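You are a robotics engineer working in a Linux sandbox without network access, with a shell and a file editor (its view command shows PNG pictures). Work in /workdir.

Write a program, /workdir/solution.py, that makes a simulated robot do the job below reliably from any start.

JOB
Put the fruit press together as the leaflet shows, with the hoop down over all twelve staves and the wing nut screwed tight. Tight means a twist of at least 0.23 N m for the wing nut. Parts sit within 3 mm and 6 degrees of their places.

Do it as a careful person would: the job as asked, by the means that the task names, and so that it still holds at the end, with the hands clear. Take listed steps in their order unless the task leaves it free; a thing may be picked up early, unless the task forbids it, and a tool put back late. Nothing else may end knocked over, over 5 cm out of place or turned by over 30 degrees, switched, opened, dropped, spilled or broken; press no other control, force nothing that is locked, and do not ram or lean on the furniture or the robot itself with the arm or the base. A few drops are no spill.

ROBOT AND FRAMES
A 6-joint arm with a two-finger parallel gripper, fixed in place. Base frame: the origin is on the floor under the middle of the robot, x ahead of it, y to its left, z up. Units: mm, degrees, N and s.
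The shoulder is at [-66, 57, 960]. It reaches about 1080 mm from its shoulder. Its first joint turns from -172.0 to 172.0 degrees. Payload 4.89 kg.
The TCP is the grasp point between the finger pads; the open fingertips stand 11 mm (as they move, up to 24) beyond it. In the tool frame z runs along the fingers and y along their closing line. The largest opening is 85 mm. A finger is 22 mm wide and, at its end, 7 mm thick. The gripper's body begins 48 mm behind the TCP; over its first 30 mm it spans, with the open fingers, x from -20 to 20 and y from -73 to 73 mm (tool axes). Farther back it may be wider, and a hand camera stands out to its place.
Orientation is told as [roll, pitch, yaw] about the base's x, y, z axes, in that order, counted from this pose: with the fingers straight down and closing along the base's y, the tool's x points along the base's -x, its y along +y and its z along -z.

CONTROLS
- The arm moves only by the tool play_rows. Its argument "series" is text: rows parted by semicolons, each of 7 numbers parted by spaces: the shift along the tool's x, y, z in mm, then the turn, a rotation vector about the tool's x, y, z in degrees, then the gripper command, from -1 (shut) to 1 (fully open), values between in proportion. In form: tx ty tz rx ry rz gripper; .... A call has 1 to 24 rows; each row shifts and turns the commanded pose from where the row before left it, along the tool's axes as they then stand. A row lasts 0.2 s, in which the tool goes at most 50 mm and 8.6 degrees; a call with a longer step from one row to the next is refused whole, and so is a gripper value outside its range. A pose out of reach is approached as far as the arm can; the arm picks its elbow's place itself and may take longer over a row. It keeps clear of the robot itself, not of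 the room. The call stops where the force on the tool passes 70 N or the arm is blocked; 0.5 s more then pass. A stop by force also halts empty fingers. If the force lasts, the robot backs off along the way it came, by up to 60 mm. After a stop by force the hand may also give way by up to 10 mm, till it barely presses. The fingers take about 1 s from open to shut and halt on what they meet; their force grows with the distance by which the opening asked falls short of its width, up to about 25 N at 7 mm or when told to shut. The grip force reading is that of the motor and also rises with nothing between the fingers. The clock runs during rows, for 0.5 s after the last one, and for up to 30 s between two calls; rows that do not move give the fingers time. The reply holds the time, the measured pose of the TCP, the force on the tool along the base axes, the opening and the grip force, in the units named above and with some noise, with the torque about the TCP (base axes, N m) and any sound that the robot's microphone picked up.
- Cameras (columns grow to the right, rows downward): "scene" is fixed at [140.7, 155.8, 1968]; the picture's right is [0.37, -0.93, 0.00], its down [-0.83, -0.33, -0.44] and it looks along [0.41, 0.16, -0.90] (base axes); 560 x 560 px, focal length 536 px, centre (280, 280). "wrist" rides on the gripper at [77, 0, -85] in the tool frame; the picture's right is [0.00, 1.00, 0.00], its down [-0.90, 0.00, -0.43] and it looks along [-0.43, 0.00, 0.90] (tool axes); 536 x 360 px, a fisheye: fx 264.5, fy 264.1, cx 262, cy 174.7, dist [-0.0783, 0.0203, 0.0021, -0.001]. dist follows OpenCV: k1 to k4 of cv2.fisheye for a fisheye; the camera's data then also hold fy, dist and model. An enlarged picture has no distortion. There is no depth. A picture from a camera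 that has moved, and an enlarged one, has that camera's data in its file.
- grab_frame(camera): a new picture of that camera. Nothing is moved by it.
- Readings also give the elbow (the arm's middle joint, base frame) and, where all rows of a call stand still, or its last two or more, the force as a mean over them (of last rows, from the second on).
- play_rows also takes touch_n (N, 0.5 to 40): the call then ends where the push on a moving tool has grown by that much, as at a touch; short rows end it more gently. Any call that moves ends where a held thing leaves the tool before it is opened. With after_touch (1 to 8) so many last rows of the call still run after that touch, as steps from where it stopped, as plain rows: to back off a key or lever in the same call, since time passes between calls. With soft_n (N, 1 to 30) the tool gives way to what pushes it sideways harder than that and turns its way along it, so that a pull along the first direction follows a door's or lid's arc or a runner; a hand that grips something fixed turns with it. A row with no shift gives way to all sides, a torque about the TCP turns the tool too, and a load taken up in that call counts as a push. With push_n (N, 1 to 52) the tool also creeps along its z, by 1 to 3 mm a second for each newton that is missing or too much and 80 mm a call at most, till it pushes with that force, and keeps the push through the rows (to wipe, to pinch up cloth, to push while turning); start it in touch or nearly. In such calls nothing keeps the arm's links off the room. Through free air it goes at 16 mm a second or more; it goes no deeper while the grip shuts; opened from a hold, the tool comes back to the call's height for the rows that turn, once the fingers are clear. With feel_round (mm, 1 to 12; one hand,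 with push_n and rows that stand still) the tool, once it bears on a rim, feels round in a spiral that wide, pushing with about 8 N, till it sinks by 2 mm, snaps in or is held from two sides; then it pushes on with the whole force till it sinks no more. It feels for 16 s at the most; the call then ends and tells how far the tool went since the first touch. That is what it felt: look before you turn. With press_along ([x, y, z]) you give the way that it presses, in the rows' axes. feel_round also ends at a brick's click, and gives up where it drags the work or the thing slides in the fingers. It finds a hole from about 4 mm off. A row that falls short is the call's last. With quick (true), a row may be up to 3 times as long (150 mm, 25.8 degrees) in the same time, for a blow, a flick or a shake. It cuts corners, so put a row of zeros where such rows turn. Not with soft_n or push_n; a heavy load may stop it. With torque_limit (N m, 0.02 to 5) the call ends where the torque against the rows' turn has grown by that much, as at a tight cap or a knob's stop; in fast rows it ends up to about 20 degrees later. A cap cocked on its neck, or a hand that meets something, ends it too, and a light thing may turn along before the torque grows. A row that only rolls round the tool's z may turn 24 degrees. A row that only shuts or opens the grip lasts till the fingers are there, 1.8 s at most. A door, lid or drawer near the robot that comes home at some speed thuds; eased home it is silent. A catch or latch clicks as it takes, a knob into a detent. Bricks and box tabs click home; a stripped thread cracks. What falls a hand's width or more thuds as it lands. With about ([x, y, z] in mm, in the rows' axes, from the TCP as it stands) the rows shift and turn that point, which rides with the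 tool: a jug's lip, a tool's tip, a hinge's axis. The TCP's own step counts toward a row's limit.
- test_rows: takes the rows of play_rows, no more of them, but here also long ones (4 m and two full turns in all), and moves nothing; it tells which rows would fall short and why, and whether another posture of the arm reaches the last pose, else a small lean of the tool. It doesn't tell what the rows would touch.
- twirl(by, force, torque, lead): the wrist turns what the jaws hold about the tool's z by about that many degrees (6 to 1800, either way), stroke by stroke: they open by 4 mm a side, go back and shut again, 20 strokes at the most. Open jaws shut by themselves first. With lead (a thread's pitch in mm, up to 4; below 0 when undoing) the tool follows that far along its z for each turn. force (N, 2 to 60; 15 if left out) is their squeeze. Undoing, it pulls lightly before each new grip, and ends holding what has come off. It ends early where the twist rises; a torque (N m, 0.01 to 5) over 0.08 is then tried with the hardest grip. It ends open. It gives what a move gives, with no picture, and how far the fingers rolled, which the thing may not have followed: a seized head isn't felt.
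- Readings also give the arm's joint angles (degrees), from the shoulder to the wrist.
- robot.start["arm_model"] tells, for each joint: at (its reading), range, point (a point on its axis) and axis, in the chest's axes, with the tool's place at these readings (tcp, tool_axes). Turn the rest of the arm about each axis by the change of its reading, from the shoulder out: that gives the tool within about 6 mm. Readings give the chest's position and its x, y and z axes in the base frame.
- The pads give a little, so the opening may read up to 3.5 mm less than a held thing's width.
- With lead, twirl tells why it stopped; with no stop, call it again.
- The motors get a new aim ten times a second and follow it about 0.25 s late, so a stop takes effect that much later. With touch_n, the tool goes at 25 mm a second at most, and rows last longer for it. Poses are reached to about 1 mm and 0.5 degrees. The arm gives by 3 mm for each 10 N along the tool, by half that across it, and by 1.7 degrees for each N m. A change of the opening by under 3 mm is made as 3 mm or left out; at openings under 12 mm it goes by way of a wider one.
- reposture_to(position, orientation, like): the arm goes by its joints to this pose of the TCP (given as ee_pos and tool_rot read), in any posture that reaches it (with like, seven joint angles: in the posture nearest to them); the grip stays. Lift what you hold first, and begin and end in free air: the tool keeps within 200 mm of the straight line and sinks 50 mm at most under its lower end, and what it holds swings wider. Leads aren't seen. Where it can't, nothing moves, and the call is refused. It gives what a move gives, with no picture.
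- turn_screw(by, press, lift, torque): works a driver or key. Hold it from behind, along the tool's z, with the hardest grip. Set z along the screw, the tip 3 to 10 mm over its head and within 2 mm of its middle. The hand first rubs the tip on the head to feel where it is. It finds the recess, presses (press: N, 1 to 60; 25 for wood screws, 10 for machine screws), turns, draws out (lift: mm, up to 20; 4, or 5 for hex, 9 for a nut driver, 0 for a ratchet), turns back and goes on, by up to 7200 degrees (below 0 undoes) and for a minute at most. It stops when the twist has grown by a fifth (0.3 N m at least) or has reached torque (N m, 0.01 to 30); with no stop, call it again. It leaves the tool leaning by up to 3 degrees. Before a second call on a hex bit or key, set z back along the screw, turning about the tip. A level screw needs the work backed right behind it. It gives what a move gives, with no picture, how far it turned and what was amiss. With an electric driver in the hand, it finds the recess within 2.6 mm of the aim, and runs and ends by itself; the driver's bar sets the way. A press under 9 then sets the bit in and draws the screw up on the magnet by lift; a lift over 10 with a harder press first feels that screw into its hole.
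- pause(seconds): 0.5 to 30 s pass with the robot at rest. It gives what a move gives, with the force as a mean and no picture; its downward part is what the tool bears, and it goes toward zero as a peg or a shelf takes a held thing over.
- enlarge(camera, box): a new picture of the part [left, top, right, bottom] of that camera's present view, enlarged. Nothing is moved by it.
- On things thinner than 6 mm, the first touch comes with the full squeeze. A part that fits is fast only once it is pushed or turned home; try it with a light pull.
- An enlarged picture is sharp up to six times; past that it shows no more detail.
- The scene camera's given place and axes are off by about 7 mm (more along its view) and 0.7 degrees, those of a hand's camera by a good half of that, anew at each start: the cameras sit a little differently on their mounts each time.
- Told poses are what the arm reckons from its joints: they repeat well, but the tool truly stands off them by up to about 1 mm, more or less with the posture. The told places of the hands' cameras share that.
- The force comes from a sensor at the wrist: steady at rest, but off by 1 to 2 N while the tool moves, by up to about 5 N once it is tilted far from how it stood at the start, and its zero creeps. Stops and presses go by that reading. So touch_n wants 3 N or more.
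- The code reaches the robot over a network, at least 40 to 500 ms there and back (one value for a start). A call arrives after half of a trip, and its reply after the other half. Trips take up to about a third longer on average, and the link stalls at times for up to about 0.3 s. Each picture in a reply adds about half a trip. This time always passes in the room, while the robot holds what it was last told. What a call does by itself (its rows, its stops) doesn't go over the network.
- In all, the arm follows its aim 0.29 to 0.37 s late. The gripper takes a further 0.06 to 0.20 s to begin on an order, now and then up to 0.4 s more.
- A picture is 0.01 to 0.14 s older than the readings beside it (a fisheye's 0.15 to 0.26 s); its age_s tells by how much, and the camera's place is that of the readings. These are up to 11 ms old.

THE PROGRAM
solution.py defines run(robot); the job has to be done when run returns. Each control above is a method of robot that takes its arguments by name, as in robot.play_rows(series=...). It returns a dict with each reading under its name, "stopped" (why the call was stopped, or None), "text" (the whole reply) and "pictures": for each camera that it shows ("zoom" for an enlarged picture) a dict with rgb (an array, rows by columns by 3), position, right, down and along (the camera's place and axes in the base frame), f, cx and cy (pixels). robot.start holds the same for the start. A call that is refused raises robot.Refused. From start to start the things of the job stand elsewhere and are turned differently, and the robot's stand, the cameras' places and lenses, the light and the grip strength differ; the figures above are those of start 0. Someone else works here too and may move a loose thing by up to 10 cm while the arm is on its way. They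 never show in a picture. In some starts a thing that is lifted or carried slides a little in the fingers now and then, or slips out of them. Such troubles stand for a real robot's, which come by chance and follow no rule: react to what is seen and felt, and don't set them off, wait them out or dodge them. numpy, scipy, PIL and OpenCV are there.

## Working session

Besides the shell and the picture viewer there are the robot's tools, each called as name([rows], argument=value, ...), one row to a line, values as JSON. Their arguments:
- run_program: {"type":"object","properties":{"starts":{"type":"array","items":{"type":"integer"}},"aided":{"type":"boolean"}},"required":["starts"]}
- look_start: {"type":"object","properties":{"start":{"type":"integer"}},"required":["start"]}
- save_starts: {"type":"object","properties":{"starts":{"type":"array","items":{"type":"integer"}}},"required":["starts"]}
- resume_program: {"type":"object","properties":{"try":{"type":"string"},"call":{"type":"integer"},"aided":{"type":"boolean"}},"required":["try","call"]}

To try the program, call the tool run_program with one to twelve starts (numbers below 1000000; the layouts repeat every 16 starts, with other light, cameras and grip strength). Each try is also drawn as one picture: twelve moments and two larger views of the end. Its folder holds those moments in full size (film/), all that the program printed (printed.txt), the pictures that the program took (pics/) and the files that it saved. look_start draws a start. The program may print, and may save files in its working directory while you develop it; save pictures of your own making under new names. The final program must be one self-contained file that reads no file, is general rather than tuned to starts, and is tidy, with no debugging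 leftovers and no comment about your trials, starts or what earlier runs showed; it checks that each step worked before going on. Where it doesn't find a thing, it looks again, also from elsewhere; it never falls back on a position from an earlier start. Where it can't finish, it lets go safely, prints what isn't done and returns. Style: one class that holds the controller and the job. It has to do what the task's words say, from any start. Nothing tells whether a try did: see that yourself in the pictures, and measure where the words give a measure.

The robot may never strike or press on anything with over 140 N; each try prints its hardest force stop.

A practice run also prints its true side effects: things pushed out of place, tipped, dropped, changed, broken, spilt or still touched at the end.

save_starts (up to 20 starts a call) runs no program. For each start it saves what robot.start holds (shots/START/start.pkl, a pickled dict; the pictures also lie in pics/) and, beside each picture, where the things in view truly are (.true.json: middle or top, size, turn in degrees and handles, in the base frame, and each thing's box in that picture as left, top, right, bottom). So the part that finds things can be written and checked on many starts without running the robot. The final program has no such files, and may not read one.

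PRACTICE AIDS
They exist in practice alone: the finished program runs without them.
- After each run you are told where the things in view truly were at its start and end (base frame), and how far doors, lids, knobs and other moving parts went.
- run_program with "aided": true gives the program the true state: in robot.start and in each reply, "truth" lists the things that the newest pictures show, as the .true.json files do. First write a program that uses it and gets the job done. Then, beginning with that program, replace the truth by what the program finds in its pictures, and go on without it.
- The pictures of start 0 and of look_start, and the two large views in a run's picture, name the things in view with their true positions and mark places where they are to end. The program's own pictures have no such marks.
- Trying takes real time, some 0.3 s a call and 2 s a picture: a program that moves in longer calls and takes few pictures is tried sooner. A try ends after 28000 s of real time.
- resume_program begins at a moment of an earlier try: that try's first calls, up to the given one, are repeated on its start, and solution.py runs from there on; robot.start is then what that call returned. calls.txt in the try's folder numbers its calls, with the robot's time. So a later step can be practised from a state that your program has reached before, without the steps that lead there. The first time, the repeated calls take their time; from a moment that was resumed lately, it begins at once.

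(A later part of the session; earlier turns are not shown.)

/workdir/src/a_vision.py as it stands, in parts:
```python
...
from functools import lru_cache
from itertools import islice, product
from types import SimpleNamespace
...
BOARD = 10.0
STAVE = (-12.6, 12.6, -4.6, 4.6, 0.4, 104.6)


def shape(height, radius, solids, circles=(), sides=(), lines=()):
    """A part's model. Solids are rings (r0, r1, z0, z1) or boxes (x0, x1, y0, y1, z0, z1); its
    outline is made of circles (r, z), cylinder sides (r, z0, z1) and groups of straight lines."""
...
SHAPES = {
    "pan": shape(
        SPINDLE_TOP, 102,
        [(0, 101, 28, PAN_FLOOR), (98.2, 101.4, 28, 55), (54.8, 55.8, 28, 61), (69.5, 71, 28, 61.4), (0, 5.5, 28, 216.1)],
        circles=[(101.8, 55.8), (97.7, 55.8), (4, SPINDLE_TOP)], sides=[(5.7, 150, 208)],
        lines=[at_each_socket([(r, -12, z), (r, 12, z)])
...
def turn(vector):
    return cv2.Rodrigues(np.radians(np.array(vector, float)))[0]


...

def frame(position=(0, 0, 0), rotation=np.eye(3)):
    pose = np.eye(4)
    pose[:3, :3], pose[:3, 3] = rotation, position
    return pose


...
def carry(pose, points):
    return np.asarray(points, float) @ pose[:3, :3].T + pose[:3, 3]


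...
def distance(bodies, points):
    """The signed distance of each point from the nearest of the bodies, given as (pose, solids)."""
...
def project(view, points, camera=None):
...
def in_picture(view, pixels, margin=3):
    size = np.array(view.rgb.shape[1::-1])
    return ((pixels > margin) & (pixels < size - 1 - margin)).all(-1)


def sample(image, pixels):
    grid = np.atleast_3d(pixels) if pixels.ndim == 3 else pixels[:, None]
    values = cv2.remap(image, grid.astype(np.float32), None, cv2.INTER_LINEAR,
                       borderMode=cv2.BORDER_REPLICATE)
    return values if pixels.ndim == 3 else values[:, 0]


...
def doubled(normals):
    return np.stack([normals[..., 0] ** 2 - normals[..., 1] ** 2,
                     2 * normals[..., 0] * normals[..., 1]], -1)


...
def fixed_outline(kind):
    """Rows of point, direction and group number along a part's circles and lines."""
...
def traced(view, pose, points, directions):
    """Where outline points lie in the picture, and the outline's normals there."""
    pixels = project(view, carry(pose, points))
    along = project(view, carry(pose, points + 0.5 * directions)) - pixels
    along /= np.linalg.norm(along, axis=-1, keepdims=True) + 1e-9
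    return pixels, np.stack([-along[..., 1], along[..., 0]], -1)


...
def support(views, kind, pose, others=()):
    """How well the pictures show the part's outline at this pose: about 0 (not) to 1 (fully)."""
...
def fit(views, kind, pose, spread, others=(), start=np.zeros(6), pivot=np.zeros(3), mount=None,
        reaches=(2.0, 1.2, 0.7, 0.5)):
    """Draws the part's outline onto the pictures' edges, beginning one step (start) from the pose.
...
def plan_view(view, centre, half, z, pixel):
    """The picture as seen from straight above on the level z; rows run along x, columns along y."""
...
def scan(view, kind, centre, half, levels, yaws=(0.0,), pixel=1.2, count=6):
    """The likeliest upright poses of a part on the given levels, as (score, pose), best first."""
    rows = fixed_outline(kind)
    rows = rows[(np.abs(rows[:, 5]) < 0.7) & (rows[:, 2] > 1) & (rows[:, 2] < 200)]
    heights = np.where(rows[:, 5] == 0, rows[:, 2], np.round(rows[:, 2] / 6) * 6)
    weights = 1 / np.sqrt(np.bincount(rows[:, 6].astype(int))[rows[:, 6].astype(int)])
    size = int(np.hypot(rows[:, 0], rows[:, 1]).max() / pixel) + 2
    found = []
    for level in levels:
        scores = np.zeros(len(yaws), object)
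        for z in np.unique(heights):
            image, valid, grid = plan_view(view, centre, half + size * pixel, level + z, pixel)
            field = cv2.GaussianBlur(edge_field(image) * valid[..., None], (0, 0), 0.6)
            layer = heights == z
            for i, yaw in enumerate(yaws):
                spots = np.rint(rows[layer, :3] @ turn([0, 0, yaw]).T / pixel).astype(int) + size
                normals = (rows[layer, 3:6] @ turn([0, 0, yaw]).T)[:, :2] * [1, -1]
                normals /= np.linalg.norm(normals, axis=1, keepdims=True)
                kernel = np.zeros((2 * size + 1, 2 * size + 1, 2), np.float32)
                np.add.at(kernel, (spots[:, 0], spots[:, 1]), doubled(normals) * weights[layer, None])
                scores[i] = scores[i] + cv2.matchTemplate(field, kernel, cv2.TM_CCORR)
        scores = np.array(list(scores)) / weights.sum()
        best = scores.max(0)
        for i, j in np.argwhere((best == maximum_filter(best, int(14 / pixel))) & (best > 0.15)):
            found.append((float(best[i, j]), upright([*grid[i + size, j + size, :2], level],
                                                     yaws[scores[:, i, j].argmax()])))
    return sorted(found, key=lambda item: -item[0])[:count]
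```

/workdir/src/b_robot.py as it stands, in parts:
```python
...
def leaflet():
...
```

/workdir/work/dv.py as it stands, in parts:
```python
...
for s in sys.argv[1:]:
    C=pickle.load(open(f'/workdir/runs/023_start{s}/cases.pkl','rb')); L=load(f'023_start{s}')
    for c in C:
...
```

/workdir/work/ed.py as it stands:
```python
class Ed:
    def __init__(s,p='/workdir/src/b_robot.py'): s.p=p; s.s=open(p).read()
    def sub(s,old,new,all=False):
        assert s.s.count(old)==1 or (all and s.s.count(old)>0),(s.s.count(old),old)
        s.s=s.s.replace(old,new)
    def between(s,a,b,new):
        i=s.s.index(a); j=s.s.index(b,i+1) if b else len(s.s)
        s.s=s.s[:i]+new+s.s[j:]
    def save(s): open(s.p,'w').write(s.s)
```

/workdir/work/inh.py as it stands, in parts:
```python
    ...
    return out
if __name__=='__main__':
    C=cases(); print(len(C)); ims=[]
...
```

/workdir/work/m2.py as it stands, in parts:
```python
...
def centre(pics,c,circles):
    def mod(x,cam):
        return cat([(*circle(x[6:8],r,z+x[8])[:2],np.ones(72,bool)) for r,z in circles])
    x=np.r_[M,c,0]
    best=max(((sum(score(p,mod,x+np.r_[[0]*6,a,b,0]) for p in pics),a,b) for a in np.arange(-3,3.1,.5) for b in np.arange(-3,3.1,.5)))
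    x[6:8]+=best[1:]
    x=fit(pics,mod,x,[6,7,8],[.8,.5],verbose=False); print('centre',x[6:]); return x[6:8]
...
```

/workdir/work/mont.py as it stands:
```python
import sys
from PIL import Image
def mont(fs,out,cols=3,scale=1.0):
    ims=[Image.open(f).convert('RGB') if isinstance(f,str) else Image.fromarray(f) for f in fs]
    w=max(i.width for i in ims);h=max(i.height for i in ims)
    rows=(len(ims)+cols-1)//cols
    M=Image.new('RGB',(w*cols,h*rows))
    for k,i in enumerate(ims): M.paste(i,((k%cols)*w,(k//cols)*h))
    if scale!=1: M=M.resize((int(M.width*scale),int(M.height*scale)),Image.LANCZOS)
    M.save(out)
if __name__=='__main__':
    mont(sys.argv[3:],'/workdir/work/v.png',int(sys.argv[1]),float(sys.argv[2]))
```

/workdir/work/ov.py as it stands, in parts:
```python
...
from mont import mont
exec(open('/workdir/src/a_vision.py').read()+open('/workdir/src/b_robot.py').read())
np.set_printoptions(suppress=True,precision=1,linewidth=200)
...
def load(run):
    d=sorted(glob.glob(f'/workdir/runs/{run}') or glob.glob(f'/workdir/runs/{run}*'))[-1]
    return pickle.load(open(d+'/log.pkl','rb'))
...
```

View /workdir/work/v.png

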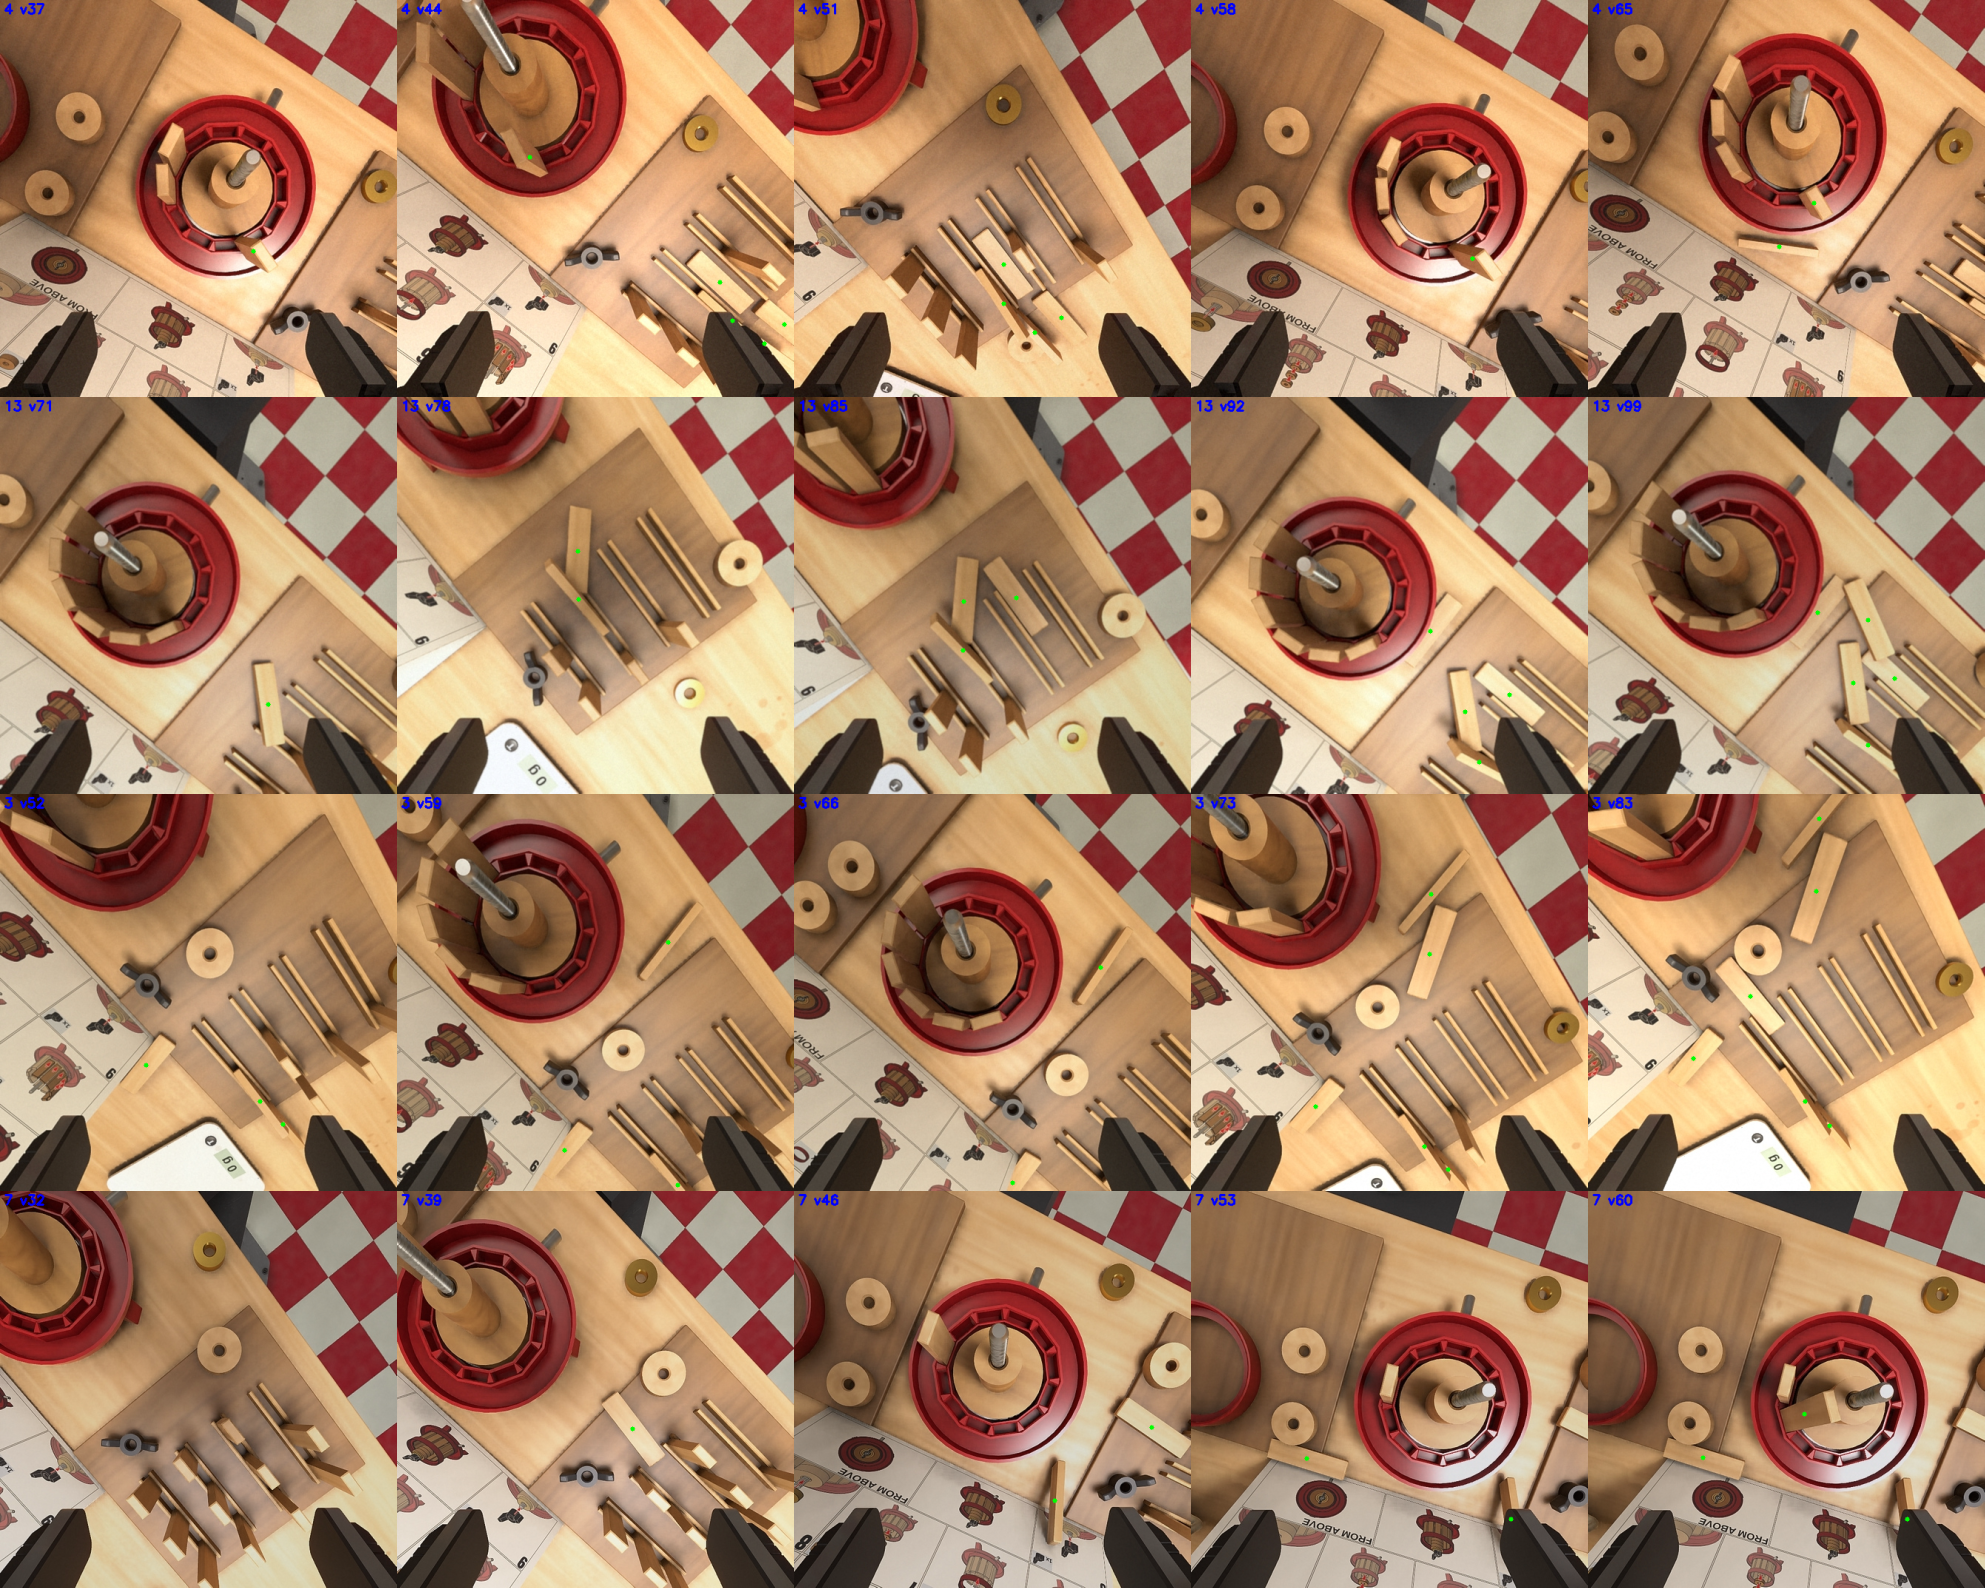

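```bash
cd /workdir/work; cat > fall.py <<'EOF'
from ov import *
MIDDLE = np.array([0, 0, 52.5])

def edge_rays(view):
    """The rays through the ends of the picture's straight edges."""
    finder = cv2.createLineSegmentDetector(cv2.LSD_REFINE_STD, quant=1.0)
    ends = finder.detect(cv2.cvtColor(view.rgb, cv2.COLOR_RGB2GRAY))[0].reshape(-1, 2, 2)
    ends = ends[np.linalg.norm(ends[:, 0] - ends[:, 1], axis=1) > 22]
    return np.dstack([(ends - view.centre) / view.f, np.ones((len(ends), 2))]) @ view.pose[:3, :3].T


def unit(vectors):
    return vectors / (np.linalg.norm(vectors, axis=-1, keepdims=True) + 1e-9)


def agreement(view, points, directions, blur=0.8):
    """How well the picture's edges run along these directions at these points."""
    pixels = project(view, points)
    along = unit(project(view, points + directions) - pixels)
    field = cv2.GaussianBlur(view.field, (0, 0), blur)
    return -(sample(field, pixels) * doubled(along)).sum(-1) * in_picture(view, pixels)


def space_lines(views, low, high):
    """The middles and directions of straight edges that two of the views agree on."""
    found = []
    for (a, rays_a), (b, rays_b) in combinations([(view.pose[:3, 3], edge_rays(view)) for view in views], 2):
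        planes_a, planes_b = (unit(np.cross(rays[:, 0], rays[:, 1])) for rays in (rays_a, rays_b))
        ends_a = a + rays_a[:, None] * ((planes_b @ (b - a))[None, :, None] / (rays_a @ planes_b.T).transpose(0, 2, 1))[..., None]
        ends_b = b + rays_b[None] * ((planes_a @ (a - b))[:, None, None] / (rays_b @ planes_a.T).transpose(2, 0, 1))[..., None]
        ends = np.concatenate([ends_a, ends_b], 2)
        way = unit(ends_a[:, :, 1] - ends_a[:, :, 0])
        along = (ends * way[:, :, None]).sum(-1)
        span = np.ptp(along, axis=-1)
        lengths = np.abs(along[..., 1] - along[..., 0]) + np.abs(along[..., 3] - along[..., 2])
        good = ((ends > low) & (ends < high)).all((2, 3)) & (np.abs(planes_a @ planes_b.T) < 0.99) & (span < 130) & (lengths > span + 15)
        found.append(np.stack([ends.mean(2)[good], way[good]], 1))
    return np.vstack(found)


def hunt(views, centre, half, level, others, verbose=False):
    t=time.time()
    lines = space_lines(views, np.r_[centre[:2] - half, level - 4], np.r_[centre[:2] + half, level + 200])
    lines = lines[distance(others, lines[:, 0]) > 2.5]
    steps = np.arange(-90, 91, 3.0)
    points = lines[:, :1] + steps[:, None] * lines[:, 1:]
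    values = sum(agreement(view, points, lines[:, 1:]) for view in views) / len(views)
    sums = cv2.blur(values, (35, 1))[:, 17:-17]
    middles = points[np.arange(len(lines)), 17 + sums.argmax(1)]
    kept = []
    for i in np.argsort(-sums.max(1)):
        if len(kept) < NL and not any(np.linalg.norm(middles[i] - middles[j]) < 25 and abs(lines[i, 1] @ lines[j, 1]) > 0.998 and np.linalg.norm(np.cross(middles[i] - middles[j], lines[j,1])) < 3 for j in kept):
            kept.append(i)
    if verbose: print('lines', len(lines), len(kept), sums.max(1)[kept[-1]], time.time()-t)
    rows = fixed_outline('stave'); rows = rows[::2]
    local, halves = rows[:, :3] - MIDDLE, np.array([12.6, 4.6, 52])
    weights = 1 / np.sqrt(np.bincount(rows[:, 6].astype(int))[rows[:, 6].astype(int)])
    def scores(rotations, middles):
        points = local @ rotations.transpose(0, 2, 1) + middles[:, None]
        ways = rows[:, 3:6] @ rotations.transpose(0, 2, 1)
        total = 0
        for view in views:
            eyes = ((view.pose[:3, 3] - middles)[:, None] @ rotations)
            seen = ((np.abs(local) > halves) & (np.sign(local) * eyes > halves)).any(-1) * weights
            total = total + (agreement(view, points, ways, 1.2) * seen).sum(1) / seen.sum(1)
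        return total / len(views)
    guesses = []
    for i in kept:
        base = Rotation.align_vectors([lines[i, 1]], [[0, 0, 1]])[0].as_matrix()
        rotations = np.array([base @ turn([0, 0, roll]) for roll in range(0, 360, 10)] * 2)
        corners = np.repeat([[12.8, 4.9, 0], [-12.8, 4.9, 0]], 36, 0)
        mids = middles[i] + (rotations @ corners[..., None])[..., 0]
        best = np.argsort(-scores(rotations, mids))[:4]
        shifts = np.arange(-36, 37, 2.0)
        rotations, mids = np.repeat(rotations[best], len(shifts), 0), (mids[best, None] + shifts[:, None] * lines[i, 1]).reshape(-1, 3)
        s = scores(rotations, mids); k = s.argmax()
        guesses.append((s[k], frame(mids[k] - rotations[k] @ MIDDLE, rotations[k])))
    if verbose: print('guesses', time.time()-t)
    out = []; tried=[]
    for s, pose in sorted(guesses, key=lambda g: -g[0]):
        if len(tried) < 20 and all(np.linalg.norm(carry(pose, MIDDLE) - carry(o, MIDDLE)) > 3 for o in tried):
            tried.append(pose)
            pose = fit(views, 'stave', pose, [2, 2, 2, 2, 2, 6], others, pivot=MIDDLE)
            out.append((support(views, 'stave', pose, others), s, pose))
    res=[]
    for o in sorted(out,key=lambda o:-o[0]):
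        if all(np.linalg.norm(carry(o[2], MIDDLE) - carry(r[2], MIDDLE)) > 9 for r in res): res.append(o)
    if verbose: print('fits', time.time()-t)
    return res
from itertools import combinations
NL=150
def known(l):
    S=leaflet()
    return [(l['pan'],SHAPES['pan'].solids+SHAPES['spout'].solids)]+[(l['pan']@s.seat,SHAPES[s.kind].solids) for s in S[:l['nseated']]]+[(p,SHAPES[k].solids) for k,p in l['loose']]
def cases(starts=(4,13,3,7,10,12)):
    for s in starts:
        C=pickle.load(open(f'/workdir/runs/023_start{s}/cases.pkl','rb')); L=load(f'023_start{s}')
        for c in C:
            yield s,c,[view(L[i]) for i in c['views']],L[c['views'][0]]
if __name__=='__main__':
    allres={}
    for s,c,V,l in cases([int(a) for a in sys.argv[1:]] or (4,13,3,7,10,12)):
        res=hunt(V,c['spot'],230,c['level'],known(l)); allres[s,c['views'][0]]=res
        T=[t for t in c['truth'] if 'stave' in t['name']]; off=np.array([0,0,c['level']-900])
        txt=[]; hit=set()
        for sup,sc,p in res[:7]:
            d=[np.linalg.norm(carry(p,MIDDLE)-off-t['centre']) for t in T]; k=int(np.argmin(d))
            if d[k]<5: hit.add(k); txt.append(f"[{sup:.2f} ok{d[k]:.0f}]")
            else: txt.append(f"{sup:.2f}"+(f"~{d[k]:.0f}" if d[k]<25 else ''))
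        miss=[(t['centre'],t['tilt']) for k,t in enumerate(T) if k not in hit and (t['tilt']>3 or (abs(t['centre'][2]-962)>2 and abs(t['centre'][2]-994)>2)) and np.abs(np.array(t['centre'][:2])-c['spot'][:2]).max()<190]
        print(s,c['views'][0],' '.join(txt),'MISS' if miss else '',miss or '',flush=True)
    pickle.dump(allres,open('hunt.pkl','wb'))
EOF
python -c "import cv2; print(cv2.__version__)"; time python fall.py
```

```text
4.12.0
4 35 [0.62 ok2] 0.30 0.30 0.29 0.28 0.27 0.26  
4 42 [0.68 ok1] 0.45 0.37 0.37 0.35 0.35 0.34 MISS [([550.0, 354.0, 1015.0], 0)]
4 49 [0.58 ok2] [0.57 ok2] [0.54 ok2] 0.36 0.34 0.32 0.31 MISS [([529.0, 721.0, 931.0], 81)]
4 56 [0.56 ok2] 0.42 0.36~10 0.35 0.34 0.32 0.31  
4 63 [0.63 ok2] [0.47 ok1] [0.42 ok2] 0.35 0.33 0.31~14 0.31  
13 69 [0.60 ok1] 0.41 0.40 0.36 0.36 0.36 0.33  
13 76 [0.59 ok1] [0.51 ok1] 0.37 0.37 0.35~13 0.35 0.33  
13 83 [0.58 ok2] [0.57 ok1] [0.54 ok1] 0.28 0.27 0.26 0.26  
13 90 [0.61 ok2] [0.57 ok2] [0.54 ok1] 0.37 0.34 0.31 0.30 MISS [([353.0, 318.0, 905.0], 90)]
13 97 [0.60 ok1] [0.56 ok1] [0.55 ok1] [0.47 ok2] 0.41 0.33 0.33 MISS [([353.0, 318.0, 905.0], 90)]
3 50 0.42 0.41 0.40 0.39 0.36 0.36 0.32 MISS [([544.0, 712.0, 944.0], 64), ([639.0, 584.0, 911.0], 96)]
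3 57 [0.50 ok2] 0.41 0.40 0.39 0.37 0.35 0.34 MISS [([639.0, 584.0, 911.0], 96)]
3 64 [0.55 ok1] 0.37 0.36 0.30 0.28 0.27 0.27 MISS [([639.0, 584.0, 911.0], 96)]
3 71 [0.65 ok1] [0.56 ok1] [0.48 ok1] 0.40 0.38 0.37 0.36 MISS [([544.0, 712.0, 944.0], 64)]
3 81 [0.67 ok2] [0.66 ok0] [0.60 ok1] [0.47 ok1] [0.46 ok1] 0.29 0.27 MISS [([353.0, 463.0, 913.0], 90), ([546.0, 781.0, 920.0], 98)]
7 30 0.37 0.35 0.35 0.33 0.31 0.31 0.30  
7 37 [0.70 ok2] 0.40 0.38 0.34 0.30 0.28 0.26  
7 44 [0.71 ok1] [0.64 ok2] 0.38~18 0.34~17 0.29 0.24 0.21  
7 51 [0.61 ok1] [0.58 ok3] 0.36 0.34 0.31 0.30 0.28  
7 58 [0.69 ok1] [0.61 ok1] [0.60 ok2] 0.40~11 0.36 0.36 0.35  
10 66 [0.56 ok1] [0.49 ok3] [0.43 ok5] 0.33 0.32 0.30 0.28  
10 73 [0.50 ok1] 0.37 0.35 0.31 0.30 0.26 0.25  
10 80 [0.58 ok1] [0.53 ok1] [0.46 ok2] 0.46 0.41 0.40 0.40  
12 71 [0.65 ok1] 0.39 0.39 0.38 0.32 0.29 0.28  
12 78 [0.68 ok1] 0.44 0.38 0.37~11 0.36 0.35 0.33 MISS [([538.0, 339.0, 905.0], 90)]
12 88 [0.61 ok1] [0.59 ok1] 0.40 0.38 0.37 0.36 0.34 MISS [([538.0, 339.0, 905.0], 90)]
real	2m11.598s
user	2m8.364s
sys	0m0.629s
```

```bash
cd /workdir/work; cat > dv2.py <<'EOF'
from fall import *
ims=[]
for s,n,P in ((13,90,(353,318,905)),(12,78,(538,339,905)),(3,50,(590,650,920))):
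    L=load(f'023_start{s}')
    for i in range(n,n+4):
        v=view(L[i]); x,y=project(v,np.array(P,float)); h=110 if s!=3 else 170
        im=cv2.getRectSubPix(v.rgb,(2*h,2*h),(float(x),float(y))); ims.append(cv2.resize(im,(400,400),interpolation=cv2.INTER_CUBIC))
mont(ims,'/workdir/work/v.png',4)
EOF
python dv2.py
```

```text
(no output)
```

View /workdir/work/v.png

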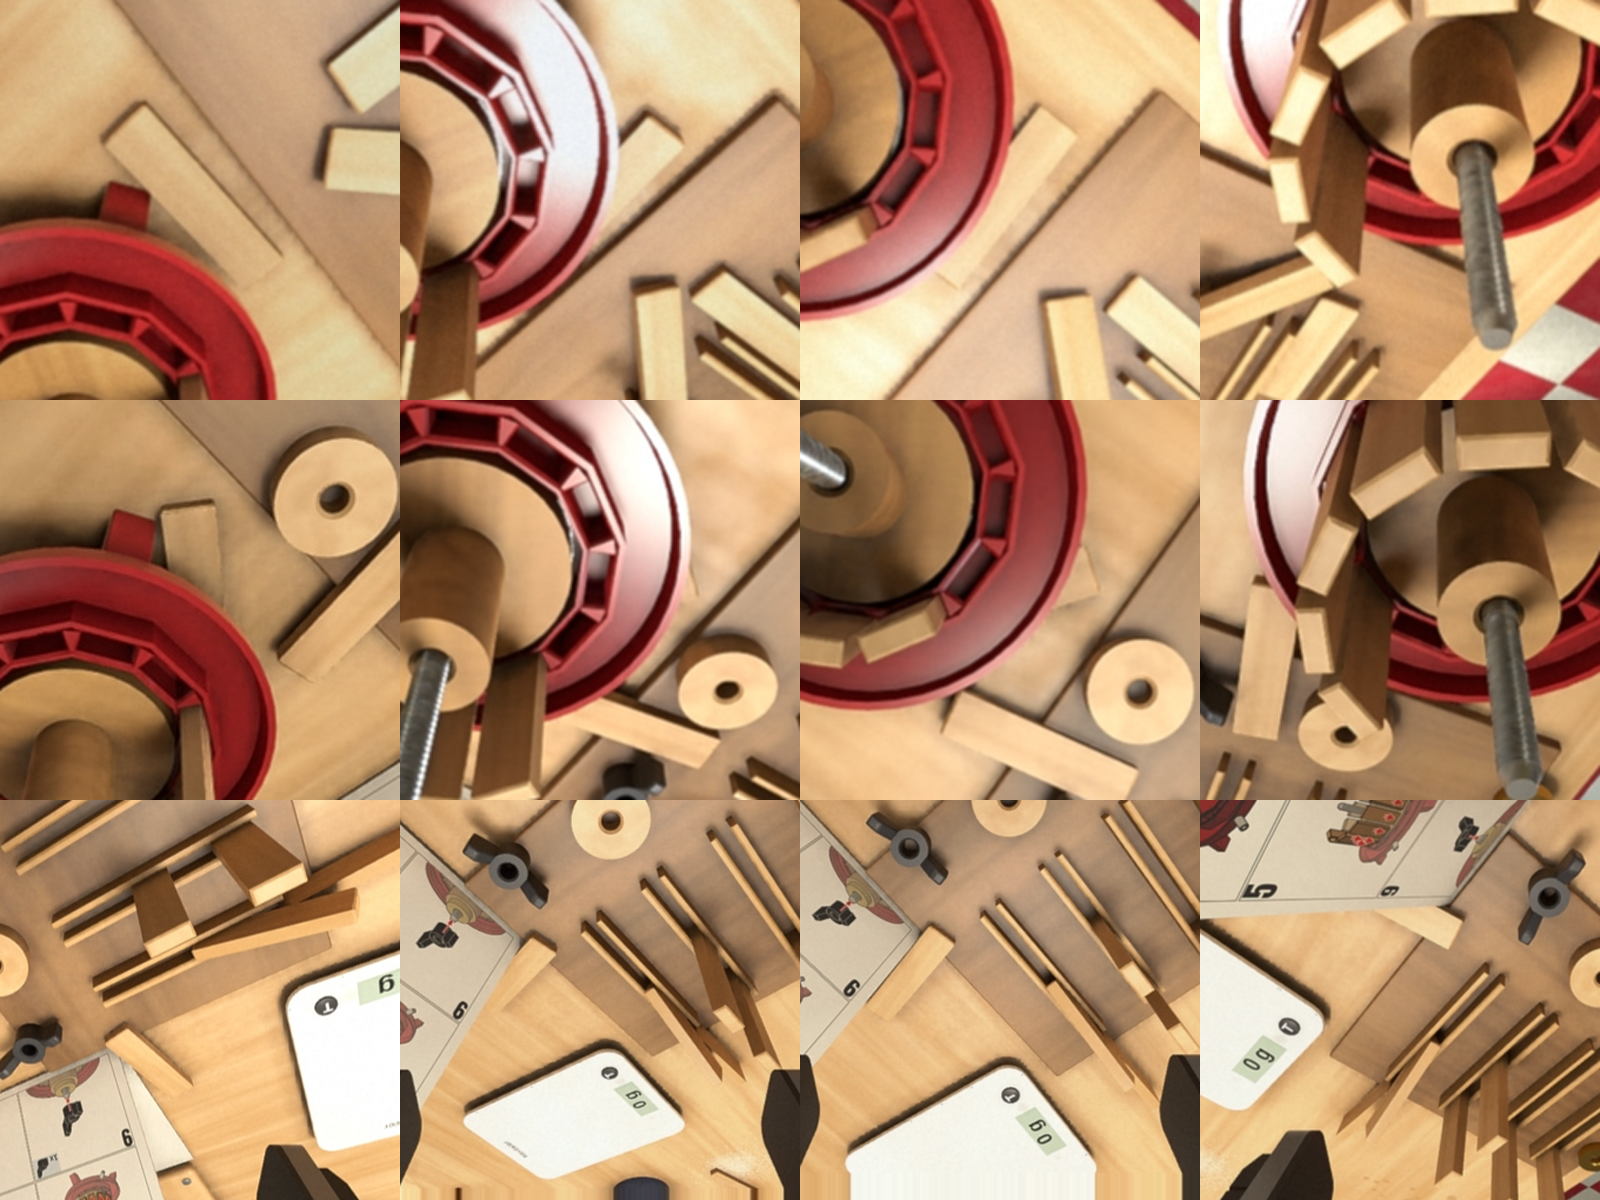

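```bash
cd /workdir/work; cat > dv3.py <<'EOF'
from fall import *
ims=[]
for s,i in ((3,83),(13,85)):
    C=pickle.load(open(f'/workdir/runs/023_start{s}/cases.pkl','rb')); L=load(f'023_start{s}'); v=view(L[i]); lev=C[0]['level']
    R=np.array([p[:3,3] for p in C[0]['rack']]); c=(R.min(0)+R.max(0))/2; print(c,R.min(0),R.max(0))
    for z in (28,10):
        v.image=v.rgb.astype(np.float32)
        im,_,g=plan_view(v,c,190,lev+z,0.5); im=im.clip(0,255).astype(np.uint8).copy()
        for k in range(-180,181,20):
            p=int((k+190)*2); cv2.line(im,(p,0),(p,8),(255,0,0),1); cv2.putText(im,str(k),(p-12,20),0,.33,(0,0,255),1); cv2.line(im,(0,p),(8,p),(255,0,0),1); cv2.putText(im,str(k),(10,p+4),0,.33,(0,0,255),1)
        if z==28:
            prof=im[:,330:345].mean((1,2)) if s==3 else im[:,400:420].mean((1,2)); gr=np.gradient(prof)
            print([(k/2-190,round(gr[k])) for k in range(1,len(gr)-1) if abs(gr[k])>6 and abs(gr[k])>=abs(gr[k-1]) and abs(gr[k])>abs(gr[k+1])])
        if s==3: ims.append(im)
mont(ims,'/workdir/work/v.png',2)
EOF
python dv3.py
```

```text
[454.5 655.5 908.2] [364.1 598.3 907.7] [544.9 712.7 908.7]
[(-184.0, -10), (-182.0, -16), (-181.0, 23), (-179.5, 17), (-170.5, 10), (-143.0, -23), (-141.5, 10), (-100.5, 29), (-95.0, -37), (-91.5, 19), (-84.0, 21), (-79.0, -42), (-76.5, 18), (-40.5, 38), (-35.5, -26), (-34.0, 14), (-27.0, -6), (-24.5, 24), (-19.5, -25), (15.0, -7), (17.5, -14), (19.5, 51), (23.0, -16), (33.0, -20), (35.0, 34), (37.0, 16), (40.5, -19), (75.0, -23), (79.5, 48), (83.5, -17), (90.0, -23), (95.0, 35), (100.5, -17), (140.0, -7), (141.5, 16)]
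[405.  504.1 908.4] [314.9 447.  908.2] [495.2 561.2 908.7]
[(-175.5, 27), (-101.0, 15), (-95.5, -22), (-92.5, 12), (-84.0, 15), (-79.5, -27), (-77.0, 12), (-41.0, 21), (-36.0, -14), (-24.0, 15), (-20.0, -12), (17.0, -9), (19.0, 30), (23.0, -11), (35.5, 11), (40.0, -8), (75.0, -15), (79.0, 31), (83.0, -14), (90.0, -6), (116.0, 22), (129.0, -16), (151.5, 9), (155.0, 8)]
```

View /workdir/work/v.png

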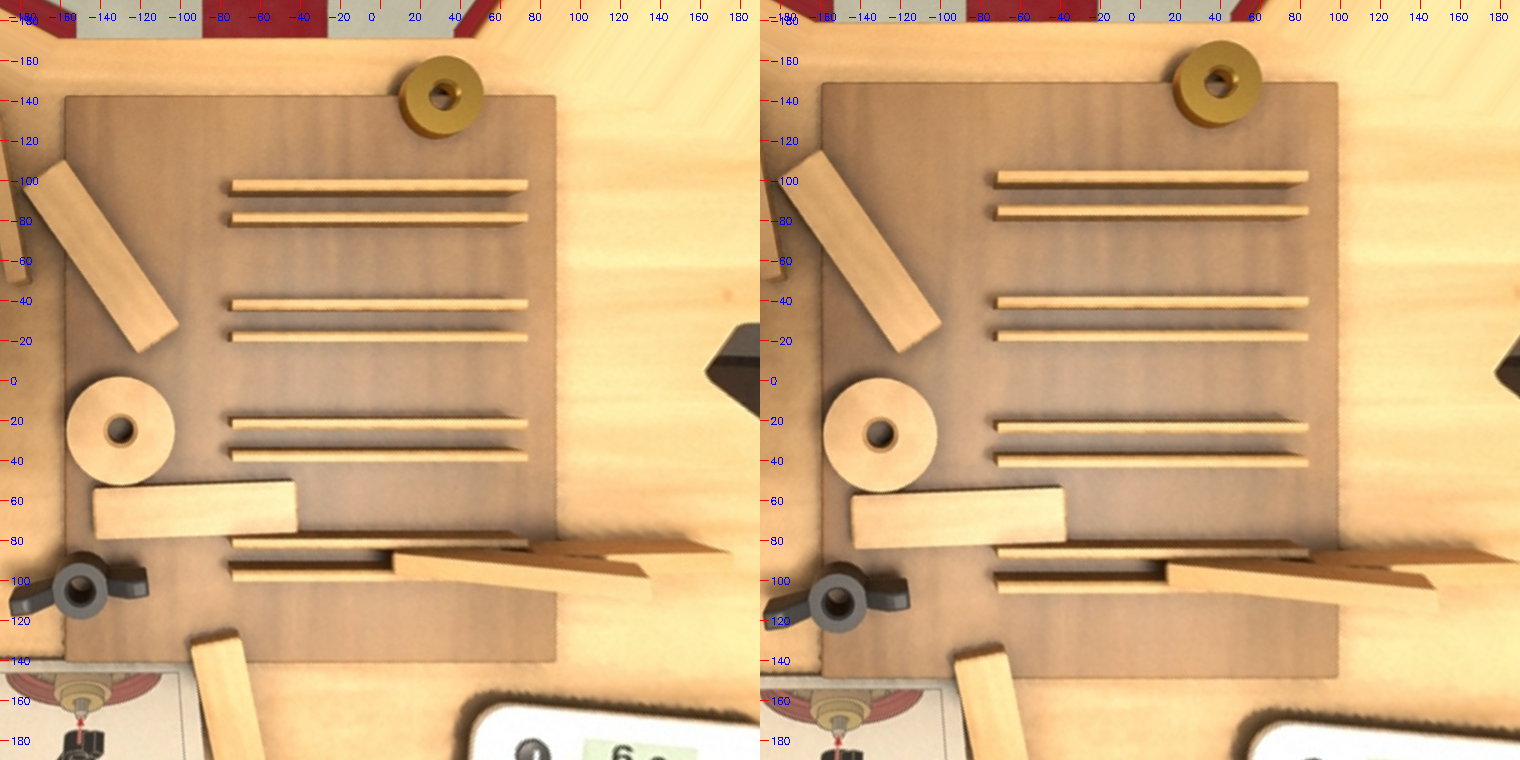

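```bash
cd /workdir; cp -r src work/src_022; cd work; cat > e2.py <<'EOF'
from ed import Ed
v=Ed('/workdir/src/a_vision.py')
v.sub('from itertools import islice, product','from itertools import combinations, islice, product')
v.sub('''STAVE = (-12.6, 12.6, -4.6, 4.6, 0.4, 104.6)
''','''STAVE = (-12.6, 12.6, -4.6, 4.6, 0.4, 104.6)
STAVE_MIDDLE = np.array([0, 0, 52.5])
RACK_BOARD = [(-149, 149, -159, 99, -BOARD, 0)]
RACK_RAILS = [(x + side - 2.6, x + side + 2.6, -74, 74, 0, 18) for x in (-90, -30, 30, 90) for side in (-8, 8)]
''')
v.sub('''def frame(position''','''def unit(vectors):
    return vectors / (np.linalg.norm(vectors, axis=-1, keepdims=True) + 1e-9)


def frame(position''')
v.sub('''    along = project(view, carry(pose, points + 0.5 * directions)) - pixels
    along /= np.linalg.norm(along, axis=-1, keepdims=True) + 1e-9
''','''    along = unit(project(view, carry(pose, points + 0.5 * directions)) - pixels)
''')
v.sub('''                normals = (rows[layer, 3:6] @ turn([0, 0, yaw]).T)[:, :2] * [1, -1]
                normals /= np.linalg.norm(normals, axis=1, keepdims=True)
''','''                normals = unit((rows[layer, 3:6] @ turn([0, 0, yaw]).T)[:, :2] * [1, -1])
''')
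v.s+='''

# ---------------------------------------------------------------------- staves in any pose

def edge_rays(view):
    """The rays through both ends of each straight edge in the picture."""
    finder = cv2.createLineSegmentDetector(cv2.LSD_REFINE_STD, quant=0.7)
    ends = finder.detect(cv2.cvtColor(view.rgb, cv2.COLOR_RGB2GRAY))[0]
    ends = np.zeros((0, 2, 2)) if ends is None else ends.reshape(-1, 2, 2)
    ends = ends[np.linalg.norm(ends[:, 0] - ends[:, 1], axis=1) > 22]
    return np.dstack([(ends - view.centre) / view.f, np.ones((len(ends), 2))]) @ view.pose[:3, :3].T


def agreement(view, points, directions):
    """How well the picture's edges run along these directions at these points."""
    pixels = project(view, points)
    along = unit(project(view, points + directions) - pixels)
    return -(sample(view.field, pixels) * doubled(along)).sum(-1) * in_picture(view, pixels)


def better_part(scores):
    """The mean over the views, counting the worst one only a little: it may show a hidden side."""
    return np.average(np.sort(scores, 0), 0, [0.2] + [1] * (len(scores) - 1))


def space_edges(views, low, high):
    """Pairs of point and direction: where straight edges of two views meet between these corners."""
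    found = []
    for (a, rays_a), (b, rays_b) in combinations([(view.pose[:3, 3], edge_rays(view)) for view in views], 2):
        planes_a, planes_b = (unit(np.cross(rays[:, 0], rays[:, 1])) for rays in (rays_a, rays_b))
        i, j = np.nonzero(np.abs(planes_a @ planes_b.T) < 0.99)
        ends = np.hstack([eye + rays * (planes @ (other - eye))[:, None, None] / (rays @ planes[..., None] + 1e-9)
                          for eye, other, rays, planes in ((a, b, rays_a[i], planes_b[j]),
                                                           (b, a, rays_b[j], planes_a[i]))])
        way = unit(ends[:, 1] - ends[:, 0])
        along = (ends * way[:, None]).sum(2)
        span = np.ptp(along, axis=1)
        shared = np.abs(along[:, ::2] - along[:, 1::2]).sum(1) - span
        good = ((ends > low) & (ends < high)).all((1, 2)) & (span < 130) & (shared > 15)
        found.append(np.stack([ends.mean(1), way], 1)[good])
    return np.vstack(found)


def long_edges(views, edges, count=150):
    """The middles and directions of those edges that all views bear out best over a stave's length."""
    points = edges[:, :1] + np.arange(-90, 91, 3.0)[:, None] * edges[:, 1:]
    scores = better_part([cv2.blur(agreement(view, points, edges[:, 1:]), (35, 1))[:, 17:-17] for view in views])
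    middles, ways = points[np.arange(len(edges)), 17 + scores.argmax(1)], edges[:, 1]
    kept = []
    for i in np.argsort(-scores.max(1)):
        gaps = middles[kept] - middles[i]
        twins = (np.linalg.norm(gaps, axis=1) < 25) & (np.linalg.norm(np.cross(gaps, ways[i]), axis=1) < 3)
        if len(kept) < count and not (twins & (np.abs(ways[kept] @ ways[i]) > 0.998)).any():
            kept.append(i)
    return zip(middles[kept], ways[kept])


def stave_along(views, middle, way):
    """The score and pose of the likeliest stave that has one of its long edges on this line."""
    rows, halves = fixed_outline("stave")[::2], np.array([12.6, 4.6, 52])
    points, groups = rows[:, :3] - STAVE_MIDDLE, rows[:, 6].astype(int)

    def score(view, rotations, middles):
        eyes = (view.pose[:3, 3] - middles)[:, None] @ rotations
        facing = ((np.abs(points) > halves) & (np.sign(points) * eyes > halves)).any(2)
        back = rotations.transpose(0, 2, 1)
        return np.average(agreement(view, points @ back + middles[:, None], rows[:, 3:6] @ back), 1,
                          (facing + 1e-9) / np.sqrt(np.bincount(groups)[groups]))

    along = Rotation.align_vectors([way], [[0, 0, 1]])[0].as_matrix()
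    rotations = np.array([along @ turn([0, 0, roll]) for roll in range(0, 360, 8)] * 2)
    middles = middle + (rotations @ np.repeat([[12.8, 4.9, 0], [-12.8, 4.9, 0]], 45, 0)[..., None])[..., 0]
    best = np.argsort(-better_part([score(view, rotations, middles) for view in views]))[:4]
    slides = np.arange(-36, 37, 1.5)[:, None] * way
    rotations, middles = np.repeat(rotations[best], len(slides), 0), (middles[best, None] + slides).reshape(-1, 3)
    scores = better_part([score(view, rotations, middles) for view in views])
    best = scores.argmax()
    return scores[best], frame(middles[best], rotations[best]) @ frame(-STAVE_MIDDLE)


def find_staves(views, low, high, others):
    """The supports and poses of staves that lie any way between these corners, best first."""
    def distinct(options, gap):
        kept = []
        for score, pose in sorted(options, key=lambda option: -option[0]):
            if all(np.linalg.norm((pose - other) @ [*STAVE_MIDDLE, 1]) > gap for _, other in kept):
                kept.append((score, pose))
        return kept

    edges = space_edges(views, low, high)
    edges = edges[distance(others, edges[:, 0]) > 2.5][:30000]
    guesses = [stave_along(views, *edge) for edge in long_edges(views, edges)] if len(edges) else []
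    poses = [fit(views, "stave", pose, [2, 2, 2, 2, 2, 6], others, pivot=STAVE_MIDDLE)
             for _, pose in distinct(guesses, 3)[:30]]
    return distinct([(support(views, "stave", pose, others), pose) for pose in poses], 9)
'''
v.save()
EOF
python e2.py; cat > fall.py <<'EOF'
from ov import *
def known(l,V=None):
    S=leaflet()
    B=[(l['pan'],SHAPES['pan'].solids+SHAPES['spout'].solids)]+[(l['pan']@s.seat,SHAPES[s.kind].solids) for s in S[:l['nseated']]]
    A=B+[(p,SHAPES[k].solids) for k,p in l['loose']]
    return B+[(p,SHAPES[k].solids) for k,p in l['loose'] if k!='stave' or V is None or support(V,k,p,[b for b in A if b[0] is not p])>0.32]
def cases(starts=(4,13,3,7,10,12)):
    for s in starts:
        C=pickle.load(open(f'/workdir/runs/023_start{s}/cases.pkl','rb')); L=load(f'023_start{s}')
        for c in C:
            yield s,c,[view(L[i]) for i in c['views']],L[c['views'][0]]
if __name__=='__main__':
    allres={}
    for s,c,V,l in cases([int(a) for a in sys.argv[1:]] or (4,13,3,7,10,12)):
        B=known(l,V); p=c['spot']
        res=find_staves(V,np.r_[p[:2]-230,c['level']-4],np.r_[p[:2]+230,c['level']+200],B)
        T=[t for t in c['truth'] if 'stave' in t['name']]; off=np.array([0,0,c['level']-900])
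        txt=[]; hit=set(); good=[]
        for sup,p in res[:8]:
            d=[np.linalg.norm(carry(p,STAVE_MIDDLE)-off-t['centre']) for t in T]; k=int(np.argmin(d))
            if d[k]<5: hit.add(k); txt.append(f"[{sup:.2f} ok{d[k]:.0f}]"); good.append(p)
            else: txt.append(f"{sup:.2f}"+(f"~{d[k]:.0f}" if d[k]<25 else ''))
        allres[s,c['views'][0]]=dict(good=good,B=B,rack=c['rack'],level=c['level'],pan=l['pan'])
        miss=[(t['centre'],t['tilt']) for k,t in enumerate(T) if k not in hit and (t['tilt']>3 or (abs(t['centre'][2]-962)>2 and abs(t['centre'][2]-994)>2)) and np.abs(np.array(t['centre'][:2])-c['spot'][:2]).max()<190]
        print(s,c['views'][0],' '.join(txt),'MISS' if miss else '',miss or '',flush=True)
    pickle.dump(allres,open('hunt.pkl','wb'))
EOF
time python fall.py
```

```text
4 35 [0.62 ok2] 0.37 0.34~14 0.32 0.31 0.30 0.29 0.29  
4 42 [0.63 ok1] [0.61 ok2] 0.46 0.40 0.38 0.38 0.38 0.37  
4 49 [0.57 ok2] [0.56 ok1] [0.44 ok1] 0.40 0.34 0.33 0.32 0.31 MISS [([529.0, 721.0, 931.0], 81)]
4 56 [0.59 ok2] 0.43 0.37 0.34 0.33 0.32 0.30 0.29  
4 63 [0.64 ok2] [0.63 ok2] [0.45 ok2] [0.39 ok2] 0.37 0.36 0.35 0.32  
13 69 [0.60 ok1] 0.44 0.41 0.39 0.38 0.37 0.35 0.32  
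13 76 [0.58 ok1] [0.51 ok1] 0.39 0.38 0.36 0.36~9 0.35 0.32  
13 83 [0.60 ok2] [0.57 ok1] [0.54 ok1] 0.36~9 0.34 0.34~19 0.28 0.28  
13 90 [0.59 ok3] [0.57 ok2] [0.55 ok1] 0.37 0.37 0.37 0.37 0.36~10 MISS [([353.0, 318.0, 905.0], 90)]
13 97 [0.60 ok1] [0.56 ok1] [0.55 ok1] [0.47 ok3] 0.41 0.40 0.40 0.39 MISS [([353.0, 318.0, 905.0], 90)]
3 50 [0.46 ok1] 0.42 0.41 0.35 0.33 0.32 0.30 0.30 MISS [([639.0, 584.0, 911.0], 96)]
3 57 [0.48 ok2] 0.46 0.41 0.40 0.39 0.36 0.36 0.35 MISS [([639.0, 584.0, 911.0], 96)]
3 64 [0.47 ok2] 0.40 0.37 0.35 0.35 0.32 0.29 0.29~10 MISS [([639.0, 584.0, 911.0], 96)]
3 71 [0.66 ok1] [0.54 ok1] 0.39 0.37 0.34 0.32 0.32 0.31 MISS [([544.0, 712.0, 944.0], 64), ([639.0, 584.0, 911.0], 96)]
3 81 [0.69 ok1] [0.63 ok1] [0.47 ok0] [0.47 ok1] 0.36 0.34 0.34 0.32 MISS [([353.0, 463.0, 913.0], 90), ([546.0, 781.0, 920.0], 98)]
7 30 [0.66 ok1] 0.45 0.38 0.37 0.37 0.36 0.33 0.33  
7 37 [0.70 ok2] 0.43 0.39 0.36 0.35 0.34 0.34 0.34  
7 44 [0.70 ok1] [0.63 ok2] 0.39~20 0.38~18 0.37 0.35~17 0.33 0.31~18  
7 51 [0.60 ok1] [0.57 ok2] 0.39 0.39 0.37 0.37 0.36~12 0.34  
7 58 [0.69 ok1] [0.61 ok1] [0.61 ok2] 0.43~11 [0.43 ok5] 0.39~12 0.39 0.38  
10 66 [0.57 ok1] [0.52 ok3] 0.34 0.33 0.33 0.29 0.29 0.29  
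10 73 [0.57 ok1] [0.48 ok1] 0.40 0.32 0.32 0.30 0.28 0.28  
10 80 [0.59 ok1] [0.49 ok1] [0.47 ok2] 0.40 0.37 0.36 0.36 0.36  
12 71 [0.64 ok1] 0.49 [0.47 ok1] 0.40 0.40 0.39 0.39 0.34  
12 78 [0.63 ok2] 0.45 0.44 0.42 0.41 0.40~10 0.39 [0.38 ok3] MISS [([538.0, 339.0, 905.0], 90)]
12 88 [0.61 ok1] [0.59 ok1] 0.44 0.41 0.41 0.40 0.38 0.37 MISS [([538.0, 339.0, 905.0], 90)]
real	1m56.293s
user	1m55.820s
sys	0m0.482s
```

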